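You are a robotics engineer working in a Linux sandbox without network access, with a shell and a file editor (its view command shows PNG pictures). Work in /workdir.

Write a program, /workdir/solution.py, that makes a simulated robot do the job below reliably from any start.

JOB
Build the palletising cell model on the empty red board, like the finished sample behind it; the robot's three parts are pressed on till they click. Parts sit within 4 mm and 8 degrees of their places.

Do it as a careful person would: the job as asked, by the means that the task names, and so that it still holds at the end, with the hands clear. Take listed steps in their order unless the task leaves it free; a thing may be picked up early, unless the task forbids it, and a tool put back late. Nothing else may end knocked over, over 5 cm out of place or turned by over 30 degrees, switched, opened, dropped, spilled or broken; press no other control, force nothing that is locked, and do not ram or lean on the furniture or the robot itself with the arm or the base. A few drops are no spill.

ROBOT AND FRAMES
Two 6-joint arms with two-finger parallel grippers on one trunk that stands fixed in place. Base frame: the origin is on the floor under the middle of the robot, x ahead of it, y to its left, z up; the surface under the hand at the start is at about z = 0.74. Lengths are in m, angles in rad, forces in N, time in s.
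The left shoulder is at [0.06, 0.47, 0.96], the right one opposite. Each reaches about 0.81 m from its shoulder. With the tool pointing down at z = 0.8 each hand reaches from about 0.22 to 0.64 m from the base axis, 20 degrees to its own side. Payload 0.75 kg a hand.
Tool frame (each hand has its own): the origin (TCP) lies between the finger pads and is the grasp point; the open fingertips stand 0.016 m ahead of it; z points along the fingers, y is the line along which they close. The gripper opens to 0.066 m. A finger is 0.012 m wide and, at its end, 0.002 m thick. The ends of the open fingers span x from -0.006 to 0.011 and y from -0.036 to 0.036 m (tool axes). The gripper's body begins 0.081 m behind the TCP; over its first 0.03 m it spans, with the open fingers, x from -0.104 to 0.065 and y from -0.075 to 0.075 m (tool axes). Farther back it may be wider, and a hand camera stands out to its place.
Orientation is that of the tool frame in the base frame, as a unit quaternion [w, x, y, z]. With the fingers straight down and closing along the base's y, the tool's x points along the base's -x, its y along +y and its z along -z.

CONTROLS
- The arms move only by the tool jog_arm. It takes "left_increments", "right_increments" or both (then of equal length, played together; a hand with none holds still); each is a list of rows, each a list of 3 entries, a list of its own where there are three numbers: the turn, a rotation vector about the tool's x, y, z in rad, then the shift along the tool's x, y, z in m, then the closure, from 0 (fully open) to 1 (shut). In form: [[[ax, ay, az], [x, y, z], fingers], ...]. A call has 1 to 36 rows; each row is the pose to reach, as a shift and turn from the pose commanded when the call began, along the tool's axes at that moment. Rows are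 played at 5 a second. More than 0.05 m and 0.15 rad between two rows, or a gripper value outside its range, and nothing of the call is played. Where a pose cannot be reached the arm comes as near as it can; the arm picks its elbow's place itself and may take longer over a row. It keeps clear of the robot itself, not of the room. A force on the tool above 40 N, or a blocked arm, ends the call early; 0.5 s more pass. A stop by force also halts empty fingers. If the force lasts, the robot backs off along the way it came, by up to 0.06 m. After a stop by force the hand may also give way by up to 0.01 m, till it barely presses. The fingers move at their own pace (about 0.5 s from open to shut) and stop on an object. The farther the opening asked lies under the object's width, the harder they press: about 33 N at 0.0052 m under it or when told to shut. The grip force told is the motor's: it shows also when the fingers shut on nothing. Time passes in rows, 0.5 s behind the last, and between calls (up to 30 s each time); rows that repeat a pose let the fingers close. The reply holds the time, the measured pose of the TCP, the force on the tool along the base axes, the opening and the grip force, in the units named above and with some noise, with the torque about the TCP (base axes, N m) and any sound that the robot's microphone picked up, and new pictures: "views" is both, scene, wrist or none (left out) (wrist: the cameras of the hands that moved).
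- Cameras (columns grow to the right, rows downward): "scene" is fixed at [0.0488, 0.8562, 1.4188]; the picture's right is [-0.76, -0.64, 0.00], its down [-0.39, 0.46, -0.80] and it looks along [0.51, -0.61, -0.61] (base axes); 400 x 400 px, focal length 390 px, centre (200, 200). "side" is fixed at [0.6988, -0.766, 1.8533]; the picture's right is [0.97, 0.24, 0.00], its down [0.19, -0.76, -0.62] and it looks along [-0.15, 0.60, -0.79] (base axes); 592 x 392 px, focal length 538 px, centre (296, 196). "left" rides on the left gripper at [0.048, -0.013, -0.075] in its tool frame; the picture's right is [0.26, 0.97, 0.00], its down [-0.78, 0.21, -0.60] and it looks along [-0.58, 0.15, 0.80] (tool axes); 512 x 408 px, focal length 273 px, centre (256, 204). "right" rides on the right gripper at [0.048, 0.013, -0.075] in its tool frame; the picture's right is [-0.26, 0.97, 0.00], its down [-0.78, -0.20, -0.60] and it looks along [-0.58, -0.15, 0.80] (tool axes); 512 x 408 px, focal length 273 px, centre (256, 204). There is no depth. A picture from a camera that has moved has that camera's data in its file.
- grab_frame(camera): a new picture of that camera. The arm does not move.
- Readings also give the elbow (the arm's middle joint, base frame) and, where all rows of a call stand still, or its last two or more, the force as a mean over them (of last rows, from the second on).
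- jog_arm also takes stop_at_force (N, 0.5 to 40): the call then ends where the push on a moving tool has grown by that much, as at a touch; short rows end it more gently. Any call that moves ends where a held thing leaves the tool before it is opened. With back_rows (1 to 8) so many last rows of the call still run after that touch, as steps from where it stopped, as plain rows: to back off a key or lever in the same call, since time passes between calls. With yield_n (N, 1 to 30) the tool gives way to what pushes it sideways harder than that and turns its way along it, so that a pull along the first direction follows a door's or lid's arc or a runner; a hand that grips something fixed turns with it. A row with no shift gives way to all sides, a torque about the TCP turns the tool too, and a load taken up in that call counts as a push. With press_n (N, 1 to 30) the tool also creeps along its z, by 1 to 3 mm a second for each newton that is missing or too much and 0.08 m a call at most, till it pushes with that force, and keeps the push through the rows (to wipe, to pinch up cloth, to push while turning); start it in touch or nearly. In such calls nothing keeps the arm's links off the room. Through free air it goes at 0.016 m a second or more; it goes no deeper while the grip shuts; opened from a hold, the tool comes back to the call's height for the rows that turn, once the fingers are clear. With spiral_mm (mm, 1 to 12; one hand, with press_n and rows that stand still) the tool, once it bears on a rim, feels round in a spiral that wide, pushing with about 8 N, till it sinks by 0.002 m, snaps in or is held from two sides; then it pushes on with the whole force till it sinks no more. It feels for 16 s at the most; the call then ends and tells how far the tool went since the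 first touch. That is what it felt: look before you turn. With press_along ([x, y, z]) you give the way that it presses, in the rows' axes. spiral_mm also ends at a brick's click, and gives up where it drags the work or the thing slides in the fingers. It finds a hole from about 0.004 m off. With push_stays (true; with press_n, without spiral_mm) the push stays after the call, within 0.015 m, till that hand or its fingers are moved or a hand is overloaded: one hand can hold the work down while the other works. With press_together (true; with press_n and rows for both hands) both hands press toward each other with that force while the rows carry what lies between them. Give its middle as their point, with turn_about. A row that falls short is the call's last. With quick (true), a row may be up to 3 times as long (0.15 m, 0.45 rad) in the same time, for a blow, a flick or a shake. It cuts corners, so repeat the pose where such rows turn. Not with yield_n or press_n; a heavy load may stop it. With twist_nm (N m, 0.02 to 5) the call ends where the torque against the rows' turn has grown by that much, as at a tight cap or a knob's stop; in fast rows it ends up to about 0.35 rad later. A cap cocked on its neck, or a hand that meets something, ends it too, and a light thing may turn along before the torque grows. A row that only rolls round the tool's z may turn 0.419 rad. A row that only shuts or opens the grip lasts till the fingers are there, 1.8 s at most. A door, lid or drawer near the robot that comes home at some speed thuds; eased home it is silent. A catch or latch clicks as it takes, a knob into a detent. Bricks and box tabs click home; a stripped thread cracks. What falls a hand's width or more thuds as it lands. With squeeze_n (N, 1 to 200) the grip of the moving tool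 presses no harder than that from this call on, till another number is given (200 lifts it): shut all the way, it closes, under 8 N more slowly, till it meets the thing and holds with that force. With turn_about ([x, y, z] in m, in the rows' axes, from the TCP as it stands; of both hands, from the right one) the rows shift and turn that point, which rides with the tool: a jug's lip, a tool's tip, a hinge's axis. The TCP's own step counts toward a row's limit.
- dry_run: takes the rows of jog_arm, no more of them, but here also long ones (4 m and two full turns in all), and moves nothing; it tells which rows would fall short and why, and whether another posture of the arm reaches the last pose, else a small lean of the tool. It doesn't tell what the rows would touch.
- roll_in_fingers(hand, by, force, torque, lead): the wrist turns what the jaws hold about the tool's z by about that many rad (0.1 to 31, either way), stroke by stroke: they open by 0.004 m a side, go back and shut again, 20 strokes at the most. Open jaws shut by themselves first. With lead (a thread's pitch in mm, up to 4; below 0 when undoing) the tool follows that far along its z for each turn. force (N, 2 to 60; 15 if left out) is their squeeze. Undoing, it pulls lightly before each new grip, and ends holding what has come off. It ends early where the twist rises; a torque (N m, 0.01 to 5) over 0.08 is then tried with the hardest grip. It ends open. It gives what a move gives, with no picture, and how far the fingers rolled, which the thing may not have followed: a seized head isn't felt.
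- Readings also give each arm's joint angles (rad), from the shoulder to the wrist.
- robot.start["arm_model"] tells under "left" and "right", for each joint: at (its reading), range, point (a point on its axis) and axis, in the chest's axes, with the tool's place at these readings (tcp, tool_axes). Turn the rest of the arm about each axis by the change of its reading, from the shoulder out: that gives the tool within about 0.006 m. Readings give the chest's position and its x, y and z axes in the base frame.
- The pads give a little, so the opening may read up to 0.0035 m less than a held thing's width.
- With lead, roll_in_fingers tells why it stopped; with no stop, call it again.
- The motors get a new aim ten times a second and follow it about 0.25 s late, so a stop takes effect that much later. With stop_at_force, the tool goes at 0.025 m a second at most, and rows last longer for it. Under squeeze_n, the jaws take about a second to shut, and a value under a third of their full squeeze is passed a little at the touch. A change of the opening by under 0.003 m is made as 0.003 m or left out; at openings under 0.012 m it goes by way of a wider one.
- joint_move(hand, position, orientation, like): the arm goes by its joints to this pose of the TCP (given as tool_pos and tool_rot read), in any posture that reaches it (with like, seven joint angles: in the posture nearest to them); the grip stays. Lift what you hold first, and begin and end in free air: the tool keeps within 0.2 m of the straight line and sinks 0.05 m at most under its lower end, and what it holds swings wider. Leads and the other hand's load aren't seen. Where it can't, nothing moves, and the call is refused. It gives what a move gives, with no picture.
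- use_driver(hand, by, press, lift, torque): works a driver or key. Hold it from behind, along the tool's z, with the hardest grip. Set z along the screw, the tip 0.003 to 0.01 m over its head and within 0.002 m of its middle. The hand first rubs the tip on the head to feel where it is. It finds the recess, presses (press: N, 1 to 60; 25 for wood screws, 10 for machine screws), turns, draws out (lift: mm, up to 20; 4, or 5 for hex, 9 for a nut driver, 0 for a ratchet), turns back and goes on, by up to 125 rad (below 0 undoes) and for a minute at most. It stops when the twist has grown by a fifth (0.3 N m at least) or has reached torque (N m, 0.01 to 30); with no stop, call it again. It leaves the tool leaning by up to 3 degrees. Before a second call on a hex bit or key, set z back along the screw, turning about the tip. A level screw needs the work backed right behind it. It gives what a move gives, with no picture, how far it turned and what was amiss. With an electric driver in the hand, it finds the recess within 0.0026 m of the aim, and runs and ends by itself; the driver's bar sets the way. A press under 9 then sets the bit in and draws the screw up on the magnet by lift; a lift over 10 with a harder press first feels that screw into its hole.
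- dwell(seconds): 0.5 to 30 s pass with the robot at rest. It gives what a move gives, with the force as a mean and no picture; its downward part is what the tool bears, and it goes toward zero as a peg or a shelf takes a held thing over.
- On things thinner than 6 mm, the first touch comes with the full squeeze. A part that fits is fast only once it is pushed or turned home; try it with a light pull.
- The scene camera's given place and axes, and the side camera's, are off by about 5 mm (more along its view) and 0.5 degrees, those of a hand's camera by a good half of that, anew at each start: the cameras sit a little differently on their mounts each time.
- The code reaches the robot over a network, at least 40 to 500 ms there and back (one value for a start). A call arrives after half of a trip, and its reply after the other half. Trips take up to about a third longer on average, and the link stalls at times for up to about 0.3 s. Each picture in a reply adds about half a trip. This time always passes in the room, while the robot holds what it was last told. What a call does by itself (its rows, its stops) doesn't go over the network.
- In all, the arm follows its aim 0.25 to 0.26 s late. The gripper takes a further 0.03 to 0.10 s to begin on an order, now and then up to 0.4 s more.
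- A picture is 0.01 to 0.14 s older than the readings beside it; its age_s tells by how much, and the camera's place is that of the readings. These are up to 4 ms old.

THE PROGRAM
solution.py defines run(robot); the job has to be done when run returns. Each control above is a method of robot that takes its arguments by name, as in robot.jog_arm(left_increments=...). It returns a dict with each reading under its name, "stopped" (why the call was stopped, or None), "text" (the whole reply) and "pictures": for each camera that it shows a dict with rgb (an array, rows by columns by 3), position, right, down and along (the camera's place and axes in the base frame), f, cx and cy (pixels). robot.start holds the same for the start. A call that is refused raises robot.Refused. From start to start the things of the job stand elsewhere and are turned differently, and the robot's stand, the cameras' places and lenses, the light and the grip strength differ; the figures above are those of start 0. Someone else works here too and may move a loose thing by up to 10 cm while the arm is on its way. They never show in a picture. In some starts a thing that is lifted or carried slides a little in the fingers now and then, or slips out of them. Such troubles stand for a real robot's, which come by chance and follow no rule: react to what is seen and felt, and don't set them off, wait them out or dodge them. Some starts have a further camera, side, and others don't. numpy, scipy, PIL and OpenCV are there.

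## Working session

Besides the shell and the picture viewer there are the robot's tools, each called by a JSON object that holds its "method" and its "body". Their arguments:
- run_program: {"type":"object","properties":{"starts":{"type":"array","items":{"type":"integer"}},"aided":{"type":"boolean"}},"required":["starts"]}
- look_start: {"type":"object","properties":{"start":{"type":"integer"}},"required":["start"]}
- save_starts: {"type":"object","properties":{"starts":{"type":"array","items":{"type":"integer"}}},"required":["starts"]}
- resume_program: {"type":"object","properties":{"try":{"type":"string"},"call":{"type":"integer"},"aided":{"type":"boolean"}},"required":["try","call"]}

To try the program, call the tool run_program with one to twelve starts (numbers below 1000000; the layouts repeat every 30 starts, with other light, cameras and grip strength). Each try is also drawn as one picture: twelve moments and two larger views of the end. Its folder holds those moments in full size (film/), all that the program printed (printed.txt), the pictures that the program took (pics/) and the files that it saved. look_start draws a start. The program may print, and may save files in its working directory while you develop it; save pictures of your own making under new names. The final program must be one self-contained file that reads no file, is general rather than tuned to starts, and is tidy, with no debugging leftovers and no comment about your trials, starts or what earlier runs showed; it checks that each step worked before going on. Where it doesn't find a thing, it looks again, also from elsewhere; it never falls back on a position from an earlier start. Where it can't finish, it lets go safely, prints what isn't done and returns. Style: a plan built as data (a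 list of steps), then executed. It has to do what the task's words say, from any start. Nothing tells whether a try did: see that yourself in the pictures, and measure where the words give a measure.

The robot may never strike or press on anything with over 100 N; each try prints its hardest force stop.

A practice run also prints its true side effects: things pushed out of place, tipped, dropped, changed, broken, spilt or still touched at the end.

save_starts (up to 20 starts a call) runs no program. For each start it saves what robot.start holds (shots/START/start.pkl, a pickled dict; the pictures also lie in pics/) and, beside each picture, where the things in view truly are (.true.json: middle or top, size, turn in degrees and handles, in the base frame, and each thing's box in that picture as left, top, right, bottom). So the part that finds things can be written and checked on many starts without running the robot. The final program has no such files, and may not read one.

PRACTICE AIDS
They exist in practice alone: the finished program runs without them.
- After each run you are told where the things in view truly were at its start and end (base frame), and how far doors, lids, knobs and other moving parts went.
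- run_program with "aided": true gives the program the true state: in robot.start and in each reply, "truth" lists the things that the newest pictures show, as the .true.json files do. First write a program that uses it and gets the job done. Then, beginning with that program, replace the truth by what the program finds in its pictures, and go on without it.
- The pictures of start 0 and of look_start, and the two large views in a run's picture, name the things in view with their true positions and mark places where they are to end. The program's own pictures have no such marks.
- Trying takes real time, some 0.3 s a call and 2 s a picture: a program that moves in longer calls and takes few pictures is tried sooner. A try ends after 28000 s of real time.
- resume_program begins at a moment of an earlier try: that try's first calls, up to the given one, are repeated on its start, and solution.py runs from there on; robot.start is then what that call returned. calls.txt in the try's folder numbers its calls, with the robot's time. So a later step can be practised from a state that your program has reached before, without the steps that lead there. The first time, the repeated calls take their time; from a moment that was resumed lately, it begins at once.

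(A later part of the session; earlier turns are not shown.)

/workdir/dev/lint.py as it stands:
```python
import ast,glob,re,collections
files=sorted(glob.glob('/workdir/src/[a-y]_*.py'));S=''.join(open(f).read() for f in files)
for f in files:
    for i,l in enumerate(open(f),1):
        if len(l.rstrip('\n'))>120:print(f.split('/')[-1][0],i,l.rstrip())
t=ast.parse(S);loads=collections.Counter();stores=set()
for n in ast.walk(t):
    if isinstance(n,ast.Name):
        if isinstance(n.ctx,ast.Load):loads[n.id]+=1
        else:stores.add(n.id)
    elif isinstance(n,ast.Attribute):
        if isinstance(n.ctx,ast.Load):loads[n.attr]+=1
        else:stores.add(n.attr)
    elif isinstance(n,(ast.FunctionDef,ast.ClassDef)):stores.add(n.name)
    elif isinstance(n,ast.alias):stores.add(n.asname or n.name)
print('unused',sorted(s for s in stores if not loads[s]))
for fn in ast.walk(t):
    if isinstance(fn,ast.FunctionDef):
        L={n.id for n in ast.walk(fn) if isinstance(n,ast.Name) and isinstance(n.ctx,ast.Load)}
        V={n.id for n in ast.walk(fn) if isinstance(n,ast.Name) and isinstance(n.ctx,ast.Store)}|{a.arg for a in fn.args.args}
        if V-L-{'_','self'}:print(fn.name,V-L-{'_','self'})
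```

```bash
cd /workdir && wc -l src/*.py && python dev/lint.py; cat dev/mk.sh
```

```text
   251 src/a_geom.py
   182 src/b_vision.py
   118 src/c_search.py
    93 src/d_models.py
   113 src/e_kinematics.py
   169 src/f_belief.py
   189 src/g_arm.py
   163 src/h_kinds.py
   145 src/i_room.py
   227 src/j_routes.py
   296 src/k_world.py
   151 src/l_mover.py
   138 src/m_scout.py
   309 src/n_hands.py
   238 src/o_builder.py
    11 src/p_run.py
  2793 total
j 60                         holds.append(Hold(hold.arm, inv(T) @ tools[i], width, hold.cost + 1 + np.abs(angles[i]) @ [4, 6],
unused ['_', 'run']
#!/bin/sh
cd /workdir; cat src/[a-y]_*.py dev/lab.py ${1:+dev/$1.py} > solution.py; python -m py_compile solution.py
```

```bash
cd /workdir && cat src/k_world.py src/m_scout.py
```

```text
# ---------------------------------------------------------------- the things on the table, as seen

ON_THE_LEVEL = spread([0.15 * DEG, 0.15 * DEG, 20 * DEG], [0.05, 0.05, 0.2 * MM])
AS_IT_LIES = spread([2 * DEG, 2 * DEG, 20 * DEG], [0.05, 0.05, 1 * MM])
AS_IT_FELL = spread([8 * DEG, 8 * DEG, 20 * DEG], [0.05, 0.05, 4 * MM])
LEAST_SHARE, FAIR_SHARE, SURE_SHARE = 0.55, 0.7, 0.93
FEW_EDGES, SURE_WAY = 90, 40
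Find = namedtuple("Find", "quality thing view cov match")


class Thing(Frame):
    def __init__(self, belief, kind, T=np.eye(4), cov=ON_THE_LEVEL, parent=None):
        super().__init__(belief, T, cov, parent)
        self.kind, self.lost, self.fallen, self.disturbed = kind, parent is None, False, False
        self.evidence, self.hunted, self.or_else = np.zeros(len(kind.look_alikes)), False, []

    @property
    def held(self):
        return isinstance(self.parent, Arm)

    @property
    def middle(self):
        return apply(self.pose, self.kind.shape.middle)

    def freedom(self):
        """The axes (the last is the normal) and the pivot of the plane in which it slides: the pads' or the level."""
        if self.held:
            return self.parent.pose[:3, [2, 0, 1]], apply(self.parent.pose, PAD)
        return np.eye(3), self.middle

    def leeway(self, turn, shift):
        axes, pivot = self.freedom()
        return spread([0, 0, turn], [shift, shift, 0], axes, pivot - self.pose[:3, 3])

    def disturb(self, turn, shift):
        """It may have slid: by about that much, and now and then by far more."""
        self.loosen(self.leeway(turn, shift))
        self.disturbed = True

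    def slid(self, far):
        """Poses to which it may have slid, and the slack round each. Between the pads it may have sagged a long way."""
        (axes, pivot), T = self.freedom(), self.pose
        a, b, normal = axes.T
        turn, shift = (8 * DEG, 5 * MM) if self.held else (min(6 * DEG, 8 * MM / self.kind.shape.radius), 6 * MM)
        slides = [(0, 0 * Z), (1, 0 * Z), (-1, 0 * Z), (0, a), (0, -a), (0, b), (0, -b)]
        if self.held:
            down = unit(normal[2] * normal - Z)
            slides += [(turns, down * shifts) for turns in (0, 2, -2, 4, -4)[:5 if far else 1]
                       for shifts in (0, 2, 4, 6, 8) if turns or shifts]
        poses = [shifted(turned_about(T, pivot, turns * turn * normal), shift * way) for turns, way in slides]
        if self.held:
            pads = apply(self.parent.pose, PAD + np.outer([-0.01, 0, 0.008], Z))
            poses[7:] = [U for U in poses[7:] if self.kind.shape.distance(apply(inv(U), pads), 0.01).min() < 0.004]
        return poses, self.leeway(turn, shift) + spread(0.3 * DEG, 0.3 * MM)

    @property
    def known(self):
        return not self.lost and getattr(self.parent, "known", True)

    @property
    def way_known(self):
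        """Whether it is sure which way round it lies."""
        return len(self.evidence) == 1 or self.evidence[0] > self.evidence[1:].max() + SURE_WAY

    def turn_right_way(self):
        """Takes it to lie the way round that the pictures bear out best."""
        best = self.evidence.argmax()
        self.turn(self.kind.look_alikes[best])
        self.evidence = np.roll(self.evidence, -best)


class View(Frame):
    """A picture, with the pose that its camera had and the hands that may show in it."""

    def __init__(self, picture, camera, arms):
        super().__init__(camera.belief, camera.pose, np.zeros((6, 6)), camera)
        self.attach(None)
        self.picture, self.arm, self.shown = picture, camera.parent, []
        picture.camera = self.local
        self.hands = [(shape, inv(self.local) @ arm.pose) for arm in arms
                      for shape in (fingers(round(arm.width / MM)), BODY)[:1 if arm is self.arm else 2]]

    def correct(self, change):
        super().correct(change)
        self.picture.camera = self.local

    def hands_shown(self):
        return [(shape, self.local @ T) for shape, T in self.hands]

    def sees(self, point, scene):
        """Whether the picture shows that point of the table well, with nothing before it."""
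        pixel, depth = self.picture.project(point[None])
        return (0.02 < depth[0] < 0.55 and self.picture.inside(pixel, 60)[0]
                and self.picture.cast(pixel, scene + self.hands_shown())[0][0] > depth[0] - 0.04)

    def shows(self, thing, share):
        """Whether more than that share of the thing lies within the picture."""
        pixels, depth = self.picture.project(apply(thing.pose, thing.kind.shape.corners))
        return ((depth > 0.02) & self.picture.inside(pixels)).mean() > share


def in_the_way(picture, shape, T, scene):
    """Those of the scene that may lie before or behind the shape in the picture."""
    def cone(shape, T):
        to = apply(T, shape.middle) - picture.camera[:3, 3]
        return unit(to), math.asin(shape.radius / norm(to)) if shape.radius < norm(to) else math.pi

    way, width = cone(shape, T)
    cones = [cone(*other) for other in scene]
    return [other for other, (w, a) in zip(scene, cones) if math.acos(min(1, w @ way)) < a + width + 0.1]


class World:
    """Takes pictures, finds the things in them and keeps their poses in step with what is seen."""

    def __init__(self, robot):
        self.belief, self.views, self.cameras = Belief(), [], {}
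        self.arms = [Arm(robot, name, self.belief) for name in SIDES]
        self.arms[1].other, self.arms[0].other = self.arms
        self.things = [Thing(self.belief, KINDS[name]) for name in LOOSE]
        self.board = self.things[0]
        in_slot = spread([0.5 * DEG, 0.5 * DEG, 0.5 * DEG], [0.5 * MM, 0.5 * MM, 0.4 * MM])
        self.things += [Thing(self.belief, KINDS[name], slot, in_slot, rack)
                        for rack in self.things for name, slot in RACKS.get(rack.kind.name, ())]

    def mount_camera(self, arm, pictures):
        mount = find_mount(arm.side, pictures)
        self.cameras[arm] = Frame(self.belief, arm.pose @ mount, spread(0.15 * DEG, 0.3 * MM), arm)

    def look(self, arm):
        self.views.append(View(arm.look(), self.cameras[arm], self.arms))
        if len(self.views) > 10:
            self.belief.remove(self.views.pop(0))
        return self.views[-1]

    def carried(self, arm):
        """Points on the fingers and on what they hold, in the tool's frame."""
        loads = [apply(thing.local, thing.kind.load) for thing in self.riders(arm)]
        return np.vstack([finger_points(arm.width), *loads])

    def relief(self, but=(), more=()):
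        return Relief(self.scene([*but, *(thing for thing in self.things if thing.held)]) + list(more))

    def scene(self, but=()):
        return [(thing.kind.shape, thing.pose) for thing in self.things if thing.known and thing not in but]

    def riders(self, thing):
        return [other for other in self.things if other.parent is thing and not other.lost]

    def slopes_in(self, view, thing):
        return thing.slopes() - slopes_at(view, thing.pose[:3, 3])

    def around(self, thing, view):
        return in_the_way(view.picture, thing.kind.shape, thing.pose, self.scene([thing]) + view.hands_shown())

    def match(self, thing, view, T, slack=spread(0.2 * DEG, 0.3 * MM)):
        """Fits the thing to the picture from the pose T, within what is known and the slack."""
        shape, cov = thing.kind.shape, 2 * self.belief.doubt(self.slopes_in(view, thing)) + slack
        distance = max(norm(apply(T, shape.middle) - view.pose[:3, 3]), shape.radius)
        tilt = cov[0, 0] + cov[1, 1] + (0 if thing.kind.round else cov[2, 2])
        blur = math.sqrt(np.trace(cov[3:, 3:]) + tilt * shape.radius ** 2) * view.picture.f / distance
        around = self.around(thing, view)
        matches = [fit(view.picture, shape, T, cov, around, reach) for reach in (3, 6, 12, 24)
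                   if reach == 3 or 1.2 * blur < reach <= max(5 * blur, 6) or reach == 24 < blur]

        def worth(match):
            twist = twist_between(T, match.pose)
            return match.share - 0.005 * twist @ np.linalg.solve(cov, twist)

        return max(matches, key=worth)

    def learn(self, thing, view, match):
        thing.move_to(match.prior)
        view.shown.append(thing)
        self.belief.learn(self.slopes_in(view, thing), match.info, match.pull)
        if len(thing.evidence) > 1:
            around, slack = self.around(thing, view), spread(0.3 * DEG, 0.3 * MM)
            thing.evidence += [merit(fit(view.picture, thing.kind.shape, thing.pose @ turn, slack, around, 3))
                               for turn in thing.kind.look_alikes]

    def sight(self, thing, view, may_slide=False):
        """Learns from the picture where the thing is. True: seen; False: not where it should be; None: hidden."""
        if not (thing.known and view.shows(thing, 0 if thing is self.board else 0.1)):
            return None
        if thing in view.shown:
            return True
        match = max((self.match(thing, view, T) for T in (thing.pose, *thing.or_else)), key=lambda m: m.share)
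        end_on = thing.parent is view.arm and match.count < FEW_EDGES
        if match.count < 15 or (end_on or not view.shows(thing, 0.1)) and match.share <= LEAST_SHARE:
            return None
        if may_slide and not end_on and match.share < (SURE_SHARE if thing.disturbed else FAIR_SHARE):
            poses, slack = thing.slid(match.share < LEAST_SHARE)
            slid = max((self.match(thing, view, T, slack) for T in poses), key=merit)
            if (slid.share > max(match.share + 0.05, LEAST_SHARE + 0.07)
                    and merit(slid) > merit(match) + 12 + 0.1 * match.count):
                thing.loosen(slack)
                match = slid
        if match.share > LEAST_SHARE:
            self.learn(thing, view, match)
            thing.disturbed, thing.or_else = thing.disturbed and end_on, []
        return match.share > LEAST_SHARE

    def lose(self, thing, fallen=False):
        thing.attach(None)
        thing.lost, thing.fallen = True, thing.fallen or fallen

    def whole(self, thing):
        """The thing's shape with all that rides on it."""
        riders = [piece for rider in self.riders(thing) for piece in moved(rider.kind.pieces, rider.local)]
        return Shape(thing.kind.pieces + riders) if riders else thing.kind.shape

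    def leads(self, view, thing, shape):
        """Patches in the picture that may be this thing, with a measure of how promising they are."""
        picture, found = view.picture, []
        backdrop = Backdrop(picture, self.scene() + view.hands_shown())
        paint = PAINT["yellow"] if PAINT["yellow"] in shape.paint and shape.radius < 0.15 else thing.kind.paint
        for patch in backdrop.blobs(paint):
            place = picture.on_level(patch.mean(0)[None], TABLE_Z + 0.01)[0]
            scale = norm(place - picture.camera[:3, 3]) / picture.f
            area = len(patch) * scale ** 2 / shape.radius ** 2
            margin = shape.radius + shape.high.max()
            if (0.04 < area < 6 and scale < 0.003 and TABLE_X[0] - 0.03 < place[0] < TABLE_X[1] + margin
                    and TABLE_Y[0] < place[1] < TABLE_Y[1]):
                hull = cv2.fillPoly(np.zeros_like(backdrop.paints), [cv2.convexHull(patch)], 1)
                at_hand = (cv2.dilate(hull, np.ones((11, 11))) * backdrop.covered).any()
                cut = at_hand or not picture.inside(patch, 3).all()
                found.append((min(area, 0.8) / scale * (0.4 if cut else 1), patch))
        return found

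    def examine(self, view, thing, shape, patch):
        """The best fit of the lost thing to a patch of the picture."""
        picture, kind = view.picture, thing.kind
        pixel, others = patch.mean(0)[None], self.scene() + view.hands_shown()
        on_deck = self.board.known and (np.abs(apply(inv(self.board.pose), picture.on_level(
            pixel, TABLE_Z + 0.025))[0, :2]) < self.board.kind.shape.high[0, :2]).all()
        level = TABLE_Z + (DECK * MM if on_deck else 0)
        rests = kind.rests[not (kind.steady or on_deck):] if thing.fallen else kind.first_rests
        guesses = []
        for rest in rests:
            for yaw in range(0, kind.period(rest) if shape is kind.shape else 360, 10):
                T = pose(rot_z(yaw * DEG), level * Z) @ rest
                middle = apply(T, shape.middle)
                guesses.append(shifted(T, picture.on_level(pixel, middle[2])[0] - middle))
        size = shape.radius * picture.f / norm(apply(guesses[0], shape.middle) - picture.camera[:3, 3])
        shrink = 4 if size > 110 else 2 if size > 45 else 1
        backdrop = Backdrop(picture, others, shrink)
        reach = max(0.6 * size, np.abs(patch - pixel).max() - 0.5 * size)
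        tried, best = [], Find(0, thing, view, None, None)
        scored = backdrop.slide(shape, guesses, int(reach / shrink) + 2)
        for score, _, T in scored:
            if len(tried) == 3 or score < 0.75 * scored[0][0] or score <= 0:
                break
            if any(norm(twist_between(T, U)[:3]) < 25 * DEG for U in tried):
                continue
            tried += [T]
            T = backdrop.slide(shape, [T @ pose(rot(T[2, :3] * a * DEG)) for a in (-4, 0, 4)], 6)[0][2]
            cov = AS_IT_FELL if thing.fallen else ON_THE_LEVEL if T[2, 2] > 0.999 else AS_IT_LIES
            seen = cov + self.belief.doubt(slopes_at(view, T[:3, 3]))
            match = fit(picture, shape, T, seen, in_the_way(picture, shape, T, others), 24 if shrink > 2 else 12)
            colours = (backdrop.slide(shape, [match.pose], 1) + [(0, 0)])[0][1]
            quality = match.share * math.sqrt(max(colours, 0)) * match.count / (match.count + 3)
            if quality > best.quality and self.has_room(shape, match.pose):
                best = Find(quality, thing, view, cov, match)
        return best

    def has_room(self, shape, T):
        """Whether a thing of that shape would lie on the table there, and not inside another."""
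        x, y, _ = apply(T, shape.middle)
        points = apply(T, (shape.low + shape.high) / 2)
        sunk = ((other.distance(apply(inv(U), points), 0.01) < -0.004).mean() > 0.3 for other, U in self.scene())
        return TABLE_X[0] < x < TABLE_X[1] and TABLE_Y[0] < y < TABLE_Y[1] and not any(sunk)

    def accept(self, find, views):
        thing = find.thing
        thing.put(find.match.prior, find.cov)
        thing.lost, thing.evidence[:] = False, 0
        self.learn(thing, find.view, find.match)
        for view in views:
            if view is not find.view:
                self.sight(thing, view)
        thing.turn_right_way()

    def search(self, thing, views, least=0.33):
        """Looks for a lost thing in the pictures; tells whether it was found."""
        shape, finds = self.whole(thing), []
        leads = [(promise, view, patch) for view in views for promise, patch in self.leads(view, thing, shape)]
        for _, view, patch in sorted(leads, key=lambda lead: -lead[0])[:8]:
            finds.append(self.examine(view, thing, shape, patch))
            if finds[-1].quality > 0.68:
                break
        best = max(finds, key=lambda find: find.quality, default=None)
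        if best and best.quality > least:
            self.accept(best, views)
        return not thing.lost


# ---------------------------------------------------------------- looking about

SURVEY = np.array([[0.9, 0.5, 0.9, 0, 2.0, -0.5], [0.5, 0.5, 0.9, 0, 1.6, -0.9],
                   [0.2, 0.3, 1.2, 0, 1.9, -0.2], [-0.1, 0.2, 1.3, 0, 2.0, -0.3]])
LOOKOUTS = np.array([(x, y, TABLE_Z) for x in (0.33, 0.52, 0.72) for y in np.arange(-0.6, 0.61, 0.2)])


def some(points, count=8):
    return points[np.linspace(0, len(points) - 1, count).astype(int)]


class Scout:
    """Decides where to look from, and finds things again that are not where they were."""

    def __init__(self, world):
        self.world = world

    def survey(self):
        world = self.world
        for arm in world.arms:
            arm.grip(FULL_OPENING)
            Mover(world, arm, True).travel(PARK)
        for arm in world.arms:
            first = arm.look()
            for q in SURVEY:
                Mover(world, arm, True).travel(q)
                if arm not in world.cameras:
                    world.mount_camera(arm, [first, arm.look()])
                world.look(arm)
            Mover(world, arm, True).travel(PARK)
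        for thing in world.things:
            if thing.lost:
                world.search(thing, world.views)
        self.hunt([thing for thing in world.things if thing.lost])

    def go_to_see(self, arms, points, blind=False, **wishes):
        """Sends the free arm that gets the best view of the points there; tells which, or None."""
        movers = [Mover(self.world, arm, blind) for arm in arms if not self.world.riders(arm)]
        _, q, mover = min([(*mover.outlook(points, **wishes), mover) for mover in movers],
                          key=lambda option: option[0], default=(0, None, None))
        if q is None:
            return None
        mover.travel(q, len(arms) > 1)
        mover.arm.grip(FULL_OPENING)
        return mover.arm

    def views_of(self, thing, arms, count, dip=40 * DEG):
        """Pictures of the thing from so many sides, each taken when it is asked for."""
        eyes = []
        for _ in range(count):
            arm = self.go_to_see(arms, some(apply(thing.pose, thing.kind.load)), but=[thing], earlier=eyes, dip=dip)
            if arm:
                eyes.append(self.world.cameras[arm].pose[:3, 3])
                yield self.world.look(arm)

    def hunt(self, things, near=None):
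        """Looks for lost things all over the table, beginning near a place, till they are found."""
        world, views = self.world, []
        places = LOOKOUTS if near is None else [near, near, *sorted(LOOKOUTS, key=lambda place: norm(place - near))]
        for place in places:
            if not any(thing.lost for thing in things):
                break
            eyes = [view.pose[:3, 3] for view in views if view.sees(place, world.scene())]
            if len(eyes) < 2:
                arm = self.go_to_see(world.arms, (place + 0.01 * Z)[None], blind=True,
                                     earlier=eyes, distance=0.3, dip=65 * DEG)
                if arm:
                    views.append(world.look(arm))
                    self.take_bearings(views[-1])
                    for thing in things:
                        if thing.lost:
                            world.search(thing, views[-1:])

    def take_bearings(self, view, but=None):
        """Learns how the camera lies from the largest known things in its picture."""
        world, marks = self.world, []
        for thing in world.things:
            distance = norm(thing.middle - view.pose[:3, 3])
            if (thing.known and not thing.parent and thing is not but and thing.kind.name != "sample"
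                    and view.shows(thing, 0.6 if thing is not world.board else 0.1 if distance > 0.3 else 0)
                    and distance < 0.22 + 3 * thing.kind.shape.radius):
                marks.append(thing)
        for thing in sorted(marks, key=lambda thing: -thing.kind.shape.radius)[:2]:
            world.sight(thing, view, thing.disturbed)

    def relocate(self, thing, view):
        """Searches the picture for a thing that did not show at its place; tells whether it was found."""
        thing.lost = True
        found = self.world.search(thing, [view])
        thing.lost = False
        return found

    def expect(self, view, thing):
        """Updates the thing from the picture and tells whether it showed; trouble if it lies quite otherwise."""
        world = self.world
        middle, before, carrier = thing.middle, thing.pose, thing.parent if isinstance(thing.parent, Thing) else None
        self.take_bearings(view, carrier or thing)
        if carrier and world.sight(carrier, view, True) is False:
            self.relocate(carrier, view)
        seen = world.sight(thing, view, True)
        if seen is False and not thing.parent:
            seen = self.relocate(thing, view)
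        thing.turn_right_way()
        if norm(middle - thing.middle) > 0.025 or norm(twist_between(before, thing.pose)[:3]) > 35 * DEG:
            raise Trouble(f"the {thing.kind.name} does not lie as it seemed to")
        return seen

    def confirm(self, thing, arms):
        """Looks for the thing from other sides till it shows. If it does not, it is lost, or its rack is."""
        rack = thing.parent if thing.parent is not self.world.board else None
        if rack:
            rack.disturbed = True
        if not any(self.expect(view, thing) for view in self.views_of(thing, arms, 2)):
            self.world.lose(*((rack, False) if rack and rack.disturbed else (thing, thing.parent is not None)))
            raise Trouble(f"the {thing.kind.name} is not where it was")
        return True

    def check_round(self, view, point, but):
        """Makes sure that the loose things near the point are where they were."""
        for thing in self.world.things[2:]:
            if (thing.known and not thing.parent and thing not in but and view.shows(thing, 0.7)
                    and norm((thing.middle - point)[:2]) < 0.14 + thing.kind.shape.radius
                    and self.world.sight(thing, view, True) is False):
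                self.relocate(thing, view)

    def inspect(self, thing):
        """Looks at the thing from several sides, till it is sure which way round it lies."""
        seen = False
        for view in self.views_of(thing, self.world.arms, 5, (70 if thing.kind.name == "base" else 40) * DEG):
            seen |= bool(self.expect(view, thing))
            if thing.way_known:
                return
        thing.evidence[0] += SURE_WAY
        if not seen:
            self.world.lose(thing)
            raise Trouble(f"the {thing.kind.name} is not where it was")
```

```bash
cd /workdir && cat src/o_builder.py src/p_run.py src/h_kinds.py
```

```text
# ---------------------------------------------------------------- working through the plan

MOST_MOVES = 14
IN_SOCKET = spread(0.6 * DEG, 0.35 * MM)


class Builder:
    """Carries out the steps of a plan, one checked move at a time."""

    def __init__(self, robot):
        self.world = World(robot)
        self.scout = Scout(self.world)
        self.hands = Hands(self.world, self.scout)
        self.placed, self.flaws, self.moves = {}, set(), Counter()

    def seat(self, step):
        return self.world.board.pose @ step.seat

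    def loose(self):
        """The parts that are not in place yet, as far as it is known where they are."""
        return [thing for thing in self.world.things
                if thing.known and thing.kind.pinches and thing not in self.placed.values()]

    def relief(self, but, beside):
        return self.world.relief(but, [(KINDS[step.kind].shape, self.seat(step)) for step in beside])

    def router(self, step, but=(), beside=()):
        return Router(self.world.arms, KINDS[step.kind], self.relief(but, beside), self.seat(step), step.clicks)

    def access(self, step, beside=()):
        """How awkward it is to put this step's part in place, were those of the other steps there already."""
        router = self.router(step, beside=beside)
        return min([route.cost for route in router.finishes(router.all_holds)[:1]] + [20])

    def ordered(self, plan):
        """The steps in an order in which each leaves room for the later ones, found from the last to the first."""
        alone, left, order = {step.name: self.access(step) for step in plan}, list(plan), []
        while left:
            harms = []
            for step in reversed(left):
                if not any(step.name in other.after for other in left):
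                    beside = [other for other in left if other is not step]
                    harms.append((self.access(step, beside) - alone[step.name], step))
                    if harms[-1][0] < 0.5:
                        break
            last = min(harms, key=lambda harm: harm[0])[1]
            left, order = [step for step in left if step is not last], [last] + order
        return order

    def hindrance(self, things, steps):
        """How much more awkward it would be to pick each of these things up, were those steps done before."""
        reliefs = [self.relief(self.loose(), beside) for beside in ((), steps)]
        costs = [[min([hold.cost for hold in Router(self.world.arms, thing.kind, relief).picks(thing.pose)[:1]] + [20])
                  for thing in things] for relief in reliefs]
        return np.subtract(costs[1], costs[0])

    def stock(self, step):
        """The parts that will do for the step. One that lies in its place has to be taken away first."""
        room = apply(self.seat(step), KINDS[step.kind].skin)
        there = [thing for thing in self.loose()
                 if thing.kind.shape.distance(apply(inv(thing.pose), room), 0.01).min() < 0.002]
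        return [thing for thing in there or self.loose() if thing.kind.name == step.kind]

    def best_pick(self, step, plan, lenient):
        """The part that is best taken for the step, and its route; one that may be shut in later is preferred."""
        options, stock = [(np.inf, None, NO_ROUTE)], self.stock(step)
        to_do = [other for other in plan if other.name not in self.placed]
        for thing, urgency in zip(stock, self.hindrance(stock, to_do) if len(stock) > 1 else [0]):
            route = self.router(step, [thing]).fetch(thing.pose, lenient)
            options.append((route.cost - urgency, thing, route))
        return min(options, key=lambda option: option[0])[1:]

    def shuts_out(self, step, thing, earlier):
        """Whether doing the step with this part would hinder one of the earlier steps, or picking up another part."""
        near = [other for other in self.loose()
                if other is not thing and norm(other.middle - self.seat(step)[:3, 3]) < 0.3]
        return ((self.hindrance(near, [step]) > 3).any()
                or any(self.access(other, [step]) > self.access(other) + 3 for other in earlier))

    def next_pick(self, plan):
        """The step to go on with, its part and route: one that is begun, else the first that shuts nothing out."""
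        ready = [step for step in plan if step.name not in self.placed and self.moves[step.name] < MOST_MOVES
                 and all(name in self.placed for name in step.after)]
        begun = [step for step in ready if any(thing.fallen for thing in self.stock(step))]
        for steps, lenient, careful in ((begun, False, False), (begun, True, False), (ready, False, True),
                                        (ready, True, True), (ready, True, False)):
            for i, step in enumerate(steps):
                thing, route = self.best_pick(step, plan, lenient)
                if route.hold and not (careful and self.shuts_out(step, thing, ready[:i])):
                    return step, thing, route
        return None

    def place_for(self, step, plan, T):
        """The place that the pose T stands for; a part that clicks onto another is measured against that one."""
        below = next((other for other in plan if step.clicks and other.clicks and other.name in step.after), None)
        support = self.placed[below.name] if below else self.world.board
        origin = self.seat(below) if below else support.pose
        return Place(support, inv(origin) @ T, step.depth, step.clicks, np.array(step.aside, float))

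    @contextlib.contextmanager
    def trying(self, arm, tool):
        """If this goes wrong, that pose of the hand is less liked from then on."""
        try:
            yield
        except Trouble:
            arm.mishaps.append(tool)
            raise

    def carry_on(self, step, thing, plan):
        """Takes the held part one move nearer to its place; where there is no way, it is set down."""
        hold, router = hold_on(thing), self.router(step)
        then = self.moves[step.name] <= MOST_MOVES and router.route([hold], True).then or router.anywhere(hold)
        if not then or self.moves[step.name] > MOST_MOVES + 3:
            raise Stuck(f"the {step.name} cannot be set down")
        if isinstance(then, Pass):
            with self.trying(hold.arm, then.giver_pose):
                self.hands.hand_over(thing, then)
            return
        place = self.place_for(step, plan, then.pose) if then.final else Place(None, then.pose)
        with self.trying(hold.arm, then.pose @ hold.tool):
            self.hands.put(thing, place)
            if not then.final:
                return
            if place.depth:
                thing.put(place.goal(), IN_SOCKET, self.world.board)
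                thing.disturbed, thing.or_else = False, []
            else:
                thing.disturb(1 * DEG, 0.7 * MM)
                if self.hands.watch([hold.arm], thing, place) and not place.holds(thing, 0.003, 4 * DEG):
                    raise Trouble("it has shifted as the fingers left it")
                thing.attach(self.world.board)
        self.placed[step.name] = thing

    def recover(self):
        """After trouble: notes what has been dropped, and looks for what is lost."""
        world = self.world
        for arm in world.arms:
            if arm.closure == 1 and (arm.width < EMPTY or not world.riders(arm)):
                for thing in world.riders(arm):
                    world.lose(thing, True)
                arm.grip(opening_for(arm.span))
            Mover(world, arm).rise()
        for thing in world.things:
            if thing.lost and not thing.hunted:
                thing.hunted = True
                self.scout.hunt([thing], thing.middle * [1, 1, 0] + TABLE_Z * Z)
                thing.hunted = thing.lost

    def audit(self, steps, plan):
        """Looks again at the parts of these steps; tells whether they sit right. If not, they are to be done again."""
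        world, right = self.world, True
        things = [self.placed[step.name] for step in steps]
        for thing in things:
            thing.disturb(0.5 * DEG, 0.5 * MM)
        for step, thing in zip(steps, things):
            missed = 0
            for view in self.scout.views_of(thing, world.arms, 3 * thing.disturbed):
                if world.sight(world.board, view, True) is False:
                    self.scout.relocate(world.board, view)
                missed += world.sight(thing, view, True) is False
                for other in things:
                    if other.disturbed and view.shows(other, 0.9) and norm(other.middle - view.pose[:3, 3]) < 0.28:
                        world.sight(other, view)
                if not thing.disturbed:
                    break
            thing.turn_right_way()
            gone = thing.disturbed and missed > 1
            self.flaws.discard(step.name)
            if gone or not (step.clicks or Place(world.board, step.seat).holds(thing, 0.0035, 7 * DEG)):
                print(f"{step.name}: it does not sit right any more")
                if self.covered(step, plan):
                    self.flaws.add(step.name)
                    continue
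                right = False
                del self.placed[step.name]
                thing.attach(None)
                if gone:
                    world.lose(thing, True)
        return right

    def covered(self, step, plan):
        """Whether a part is in place that lies on this step's part or hangs over it."""
        return any(step.name in other.after and other.name in self.placed and other.seat[2, 3] > step.seat[2, 3]
                   for other in plan)

    def work(self, plan):
        """Makes one move after another, till no step of the plan can be taken further."""
        while True:
            held = next((thing for thing in self.world.things if thing.held), None)
            if not held:
                choice = self.next_pick(plan)
                if not choice:
                    return
                step, thing, route = choice
            self.moves[step.name] += 1
            try:
                if held:
                    self.carry_on(step, held, plan)
                elif not thing.way_known:
                    self.scout.inspect(thing)
                elif self.audit([other for other in plan if other.name in step.after and not other.depth
                                 and other.kind != step.kind], plan):
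                    with self.trying(route.hold.arm, thing.pose @ route.hold.tool):
                        self.hands.pick(thing, route.hold)
            except Trouble as trouble:
                print(f"{step.name}: {trouble}")
                with contextlib.suppress(Trouble):
                    self.recover()

    def build(self, plan):
        self.scout.survey()
        if self.world.board.lost:
            raise Stuck("the board is not to be found")
        plan = self.ordered(plan)
        for _ in range(3):
            self.work(plan)
            self.audit([step for step in plan if step.name in self.placed
                        and not (step.depth and self.covered(step, plan))], plan)
            if len(self.placed) == len(plan):
                return
            lost = [thing for thing in self.world.things if thing.lost and thing.kind.pinches]
            for thing in lost:
                thing.fallen = True
            self.scout.hunt(lost)

    def clear_hands(self):
        """Leaves what is still held as low as it can be brought, and takes both hands home."""
        for arm in self.world.arms * 3:
            with contextlib.suppress(Trouble):
                for thing in self.world.riders(arm):
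                    fall = self.world.relief().gap(apply(arm.pose, self.world.carried(arm)), 0.0).min()
                    arm.glide(shifted(arm.pose, min(0.002 - fall, 0) * Z), 0.005, False)
                    thing.attach(None)
                    self.hands.let_go(arm)
                if np.abs(arm.q - PARK).max() > 0.1:
                    Mover(self.world, arm).travel(PARK)


def run(robot):
    builder = Builder(robot)
    try:
        builder.build(PLAN)
    except (Stuck, Trouble) as trouble:
        print(trouble)
    builder.clear_hands()
    missing = [step.name for step in PLAN if step.name not in builder.placed or step.name in builder.flaws]
    print("Not done: " + ", ".join(missing) if missing else "The model is built.")


# ---------------------------------------------------------------- how each kind of part is held and where it goes

FINGER_ROOM = 0.014
BODY = Shape(HAND_BODY)
FINGERTIP = np.array([(8.76, 0, 15.55), (-1.18, 0, 15.55)]) * MM


def pinch(centre, closing, width, cost=0.0, floor=None, short=0.0):
    """Where the pads may hold a part (mm), and how poor a hold that is.

    A floor (its normal, and how far beyond the centre it lies) keeps the fingertips from going farther.
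    A hold that stops short takes the part nearer to the fingertips.
    """
    return np.array(centre) * MM, unit(np.array(closing, float)), width * MM, cost, floor, PAD + short * MM * Z


class Kind:
    """A kind of thing: its shape, the turns that leave it the same, how it rests and how it is held."""

    def __init__(self, name, pieces, paint, spins=1, lying=(), look_alikes=1, found=1, steady=1):
        """It rests upright or on the sides in lying; so many of these rests it is found in, and so many are steady."""
        self.name, self.paint, self.pinches = name, PAINT[paint], PINCHES.get(name, ())
        self.pieces, self.shape = pieces, Shape(pieces)
        self.spins = np.array([at(yaw=360 * i / spins) for i in range(spins)])
        self.look_alikes = [at(yaw=360 * i / look_alikes) for i in range(look_alikes)]
        self.round, self.flat = spins > 4, self.shape.high[:, 2].max() < 0.02
        volumes = [ConvexHull(piece).volume for piece in self.shape.pieces]
        self.mass = np.average([piece.mean(0) for piece in self.shape.pieces], 0, volumes)
        self.rests = [self.rest_on(np.array(down, float)) for down in (-Z, *lying)]
        self.first_rests, self.steady, self.lying = self.rests[:found], self.rests[:steady], self.rests[max(steady, 1):]
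        self.stands = steady > 0 and norm(self.mass[:2]) < 0.01

    def period(self, rest):
        """The turn (degrees) after which it lies as before."""
        return 360 if abs(rest[2, 2]) < 0.9 else 1 if self.round else 360 // len(self.spins)

    def rest_on(self, down):
        """The pose in which it lies on level ground, on the face of its hull nearest to that side."""
        faces = ConvexHull(self.shape.corners).equations
        faces = faces[faces[:, :3] @ down > math.cos(20 * DEG)]
        face = faces[np.argmax(faces[:, :3] @ self.mass + faces[:, 3] + 0.02 * faces[:, :3] @ down)]
        return pose(turn_onto(face[:3], -Z), (0, 0, -face[3]))

    def skin(self):
        return self.shape.skin(0.004)

    def load(self):
        return self.shape.skin(0.008)

    def span(self, tool, width):
        """How wide the part is within the sweep of fingers that open for that width (inf: the hand is in the way)."""
        skin = apply(inv(tool), self.skin)
        x, wide, behind = skin[:, 0], np.abs(skin[:, 1]), FINGERTIP[0, 2] - skin[:, 2]
        swept = ((behind > 0) & (x < 0.009 + 0.2 * behind) & (x > -0.001 - 0.35 * behind)
                 & (wide < width / 2 + 0.012 + 0.35 * behind))
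        return 2 * wide[swept].max(initial=0) if BODY.distance(skin, 0.01).min() > 0.008 else np.inf

    def grasps(self):
        """Tool poses in the part's frame at which nothing but the pads touches it, with their widths and costs."""
        found = []
        for centre, closing, width, cost, floor, pad in self.pinches:
            down = -X if abs(closing[2]) > 0.9 else unit(closing * closing[2] - Z)
            for y, angle in itertools.product((closing, -closing)[:1 if self.round else 2], range(0, 360, 10)):
                z = rot(y * angle * DEG) @ down
                R = np.array([np.cross(y, z), y, z]).T
                tool = pose(R, centre - R @ pad)
                if floor:
                    inward = floor[0] * np.sign(floor[0] @ z)
                    if inward @ z < 0.6:
                        continue
                    reached = ((apply(tool, FINGERTIP) - centre) @ inward).max()
                    tool = shifted(tool, z * (floor[1] * MM - reached) / (inward @ z))
                if self.span(tool, width) < width + 0.0018:
                    found.append((tool, width, cost))
        return found


def spokes(z, width, cost=0.0):
    return [pinch((0, 0, z), rot_z(a * DEG)[:, 0], width, cost) for a in range(0, 180, 15)]


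BEAM = (0.982, 0, 0.191)
PINCHES = {
    "wheel": [pinch((0, 0, 13), Y, 41), pinch((0, 0, 16), Y, 41, 0.5), pinch((8, 0, 12), Z, 24, 1.5),
              pinch((0, 0, 15), Y, 41, 1.5, short=5.5), pinch((0, 0, 13), Y, 41, 3, short=10)],
    "post": [*(pinch((0, 0, z), Y, 10, cost)
               for z, cost in ((95, 0.5), (88, 0.15), (70, 0), (50, 0), (30, 0.3), (12, 0.5))),
             *(pinch((0, 0, z), Y, 10, 1.5, (X, 3.2)) for z in (82, 55, 25))],
    "beacon": [*(pinch((0, 0, z), Y, 15) for z in (90, 78)), *(pinch((0, 0, z), Y, 12.2, 0.3) for z in (50, 32, 14)),
               pinch((0, 0, 82), Y, 15, 1.5, (X, 5)), pinch((0, 0, 45), Y, 12.2, 1.5, (X, 4.5))],
    "pallet": [*(pinch((0, y, z), X, 56, abs(y) / 60 + (z - 12) / 8) for y in (0, -20, 20, -38, 38) for z in (12, 15)),
               *(pinch((x, y, 7.8), Z, 16, 1.5) for x, y in ((18, 0), (0, 38)))],
    "fence": [*(pinch((x, 0, z), Y, 9, cost) for x, z, cost in (
                  (0, 75, 0), (-18, 75, 0.1), (18, 75, 0.1), (-34, 75, 0.2), (34, 75, 0.2), (-35, 55, 0.4),
                  (35, 55, 0.4), (-35, 32, 0.5), (35, 32, 0.5), (-33, 9, 0.5), (33, 9, 0.5), (0, 8, 0.5))),
              *(pinch((35.6, 0, z), X, 6.8, 2.5, (Y, -1)) for z in (41, 59)), pinch((0, 0, 77), Z, 9.9, 3, (Y, -1))],
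    "cabinet": [*(pinch((x, 0, z), Y, 32, abs(x) / 60) for x in (0, -14, 14) for z in (72, 45, 16)),
                *(pinch((0, 0, z), X, 50, 0.2) for z in (72, 45, 16))],
    "base": [*spokes(27, 39.6), *(pinch((0, 0, 43), axis, 16, 0.8) for axis in (X, Y)),
             *(pinch((0, 0, 9), axis, 46, 1.0) for axis in (X, Y))],
    "upper arm": [pinch((0, 0, 40), Y, 34, 0.2), pinch((-2, 0, 66), Y, 19.6), pinch((-4, 0, 82), Y, 19.6, 0.1),
                  pinch((-6, 0, 93), Y, 19.6, 0.3), pinch((-2.7, 0, 65), BEAM, 22.6, 0.2),
                  pinch((-5.6, 0, 80), BEAM, 22.6, 0.2), pinch((-7.9, 0, 92), BEAM, 22.6, 0.4),
                  pinch((0, 0, 6), Y, 31, 0.6), *spokes(18.3, 38.2, 0.5)[::2]],
    "forearm": [pinch((0, 0, 30.3), Y, 28.8), pinch((0, 0, 7), Y, 23.2, 0.6),
                *(pinch((x, 0, 40.5), Y, 15.4, x / 100) for x in (48, 70, 95)),
                *(pinch((x, 0, z), (-0.03, 0, 1), width, x / 100)
                  for x, z, width in ((48, 40.2, 15.4), (70, 40.8, 14.4), (95, 41.5, 13.3)))],
}
KINDS = {kind.name: kind for kind in (
    Kind("board", BOARD, "red"),
    Kind("fence rack", FENCE_RACK, "slate", spins=2),
    Kind("rod rack", ROD_RACK, "slate", spins=2),
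    Kind("wheel", WHEEL, "cheese", spins=24, lying=[X]),
    Kind("post", POST, "black", spins=24, lying=[X], steady=0),
    Kind("beacon", BEACON, "white", spins=24, lying=[X], steady=0),
    Kind("pallet", PALLET, "black", spins=2, lying=[X, Y]),
    Kind("fence", FENCE, "yellow", spins=2, lying=[Y], steady=0),
    Kind("cabinet", CABINET, "grey", lying=[X, -X, Y, -Y, Z], look_alikes=2, steady=5),
    Kind("base", BASE, "black", lying=[X, -X, Y, -Y], look_alikes=4),
    Kind("upper arm", UPPER_ARM, "cream", lying=[Y, -Y, X, -X], found=3, steady=3),
    Kind("forearm", FOREARM, "cream", lying=[Y, -Y, Z], found=3, steady=3),
)}


# ---------------------------------------------------------------- the plan

# A step: the kind of part, its seat on the board, the depth of its socket, the steps that have to come first,
# whether it has to click, and the side from which it is brought.
Step = namedtuple("Step", "name kind seat depth after clicks aside", defaults=((), False, (0, 0, 0)))
BASE_HEIGHT, UPPER_ARM_HEIGHT = 36.0, 102.0
UPPER_ARM_SEAT = at(*BASE_SEAT, DECK + BASE_HEIGHT)
FOREARM_SEAT = UPPER_ARM_SEAT @ at(-9.8, 0, UPPER_ARM_HEIGHT)
POST_SIDES = [(*(seat - MAGAZINE) * 0.3 * MM, 0) for seat in POST_SEATS]
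PLAN = [
    Step("magazine wheel 1", "wheel", at(*MAGAZINE, DECK + 14), 0.0),
    Step("magazine wheel 2", "wheel", at(*MAGAZINE, DECK + 38), 0.0, ["magazine wheel 1"]),
    Step("magazine wheel 3", "wheel", at(*MAGAZINE, DECK + 62), 0.0, ["magazine wheel 2"]),
    Step("post 1", "post", at(*POST_SEATS[0], DECK), 0.014, ["magazine wheel 3"], aside=POST_SIDES[0]),
    Step("post 2", "post", at(*POST_SEATS[1], DECK), 0.014, ["magazine wheel 3"], aside=POST_SIDES[1]),
    Step("post 3", "post", at(*POST_SEATS[2], DECK), 0.014, ["magazine wheel 3"], aside=POST_SIDES[2]),
    Step("pallet", "pallet", at(*PALLET_SEAT, DECK), 0.005),
    Step("pallet wheel 1", "wheel", at(*PALLET_SEAT, DECK + 16) @ at(y=24), 0.0, ["pallet"]),
    Step("pallet wheel 2", "wheel", at(*PALLET_SEAT, DECK + 16) @ at(y=-24), 0.0, ["pallet"]),
    Step("base", "base", at(*BASE_SEAT, DECK), 0.010, clicks=True),
    Step("beacon", "beacon", at(*BEACON_SEAT, DECK), 0.014),
    Step("cabinet", "cabinet", at(*CABINET_SEAT, DECK), 0.010),
    Step("fence 1", "fence", FENCE_SEATS[0], 0.010),
    Step("fence 2", "fence", FENCE_SEATS[1], 0.010),
    Step("fence 3", "fence", FENCE_SEATS[2], 0.010),
    Step("upper arm", "upper arm", UPPER_ARM_SEAT, 0.012, ["base"], clicks=True),
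    Step("forearm", "forearm", FOREARM_SEAT, 0.012, ["upper arm", "pallet wheel 1", "pallet wheel 2"], clicks=True),
]
KINDS["sample"] = Kind("sample", moved(BOARD[:2] + PLINTH + [
    piece for step in PLAN for piece in moved(KINDS[step.kind].pieces, step.seat)], at(z=PLINTH_HEIGHT)), "red")
RACKS = {"fence rack": [("fence", slot) for slot in FENCE_RACK_SLOTS],
         "rod rack": list(zip(("post", "post", "post", "beacon"), ROD_RACK_SLOTS))}
LOOSE = ["board", "sample", *RACKS, *["wheel"] * 5, "forearm", "upper arm", "cabinet", "pallet", "base"]
```

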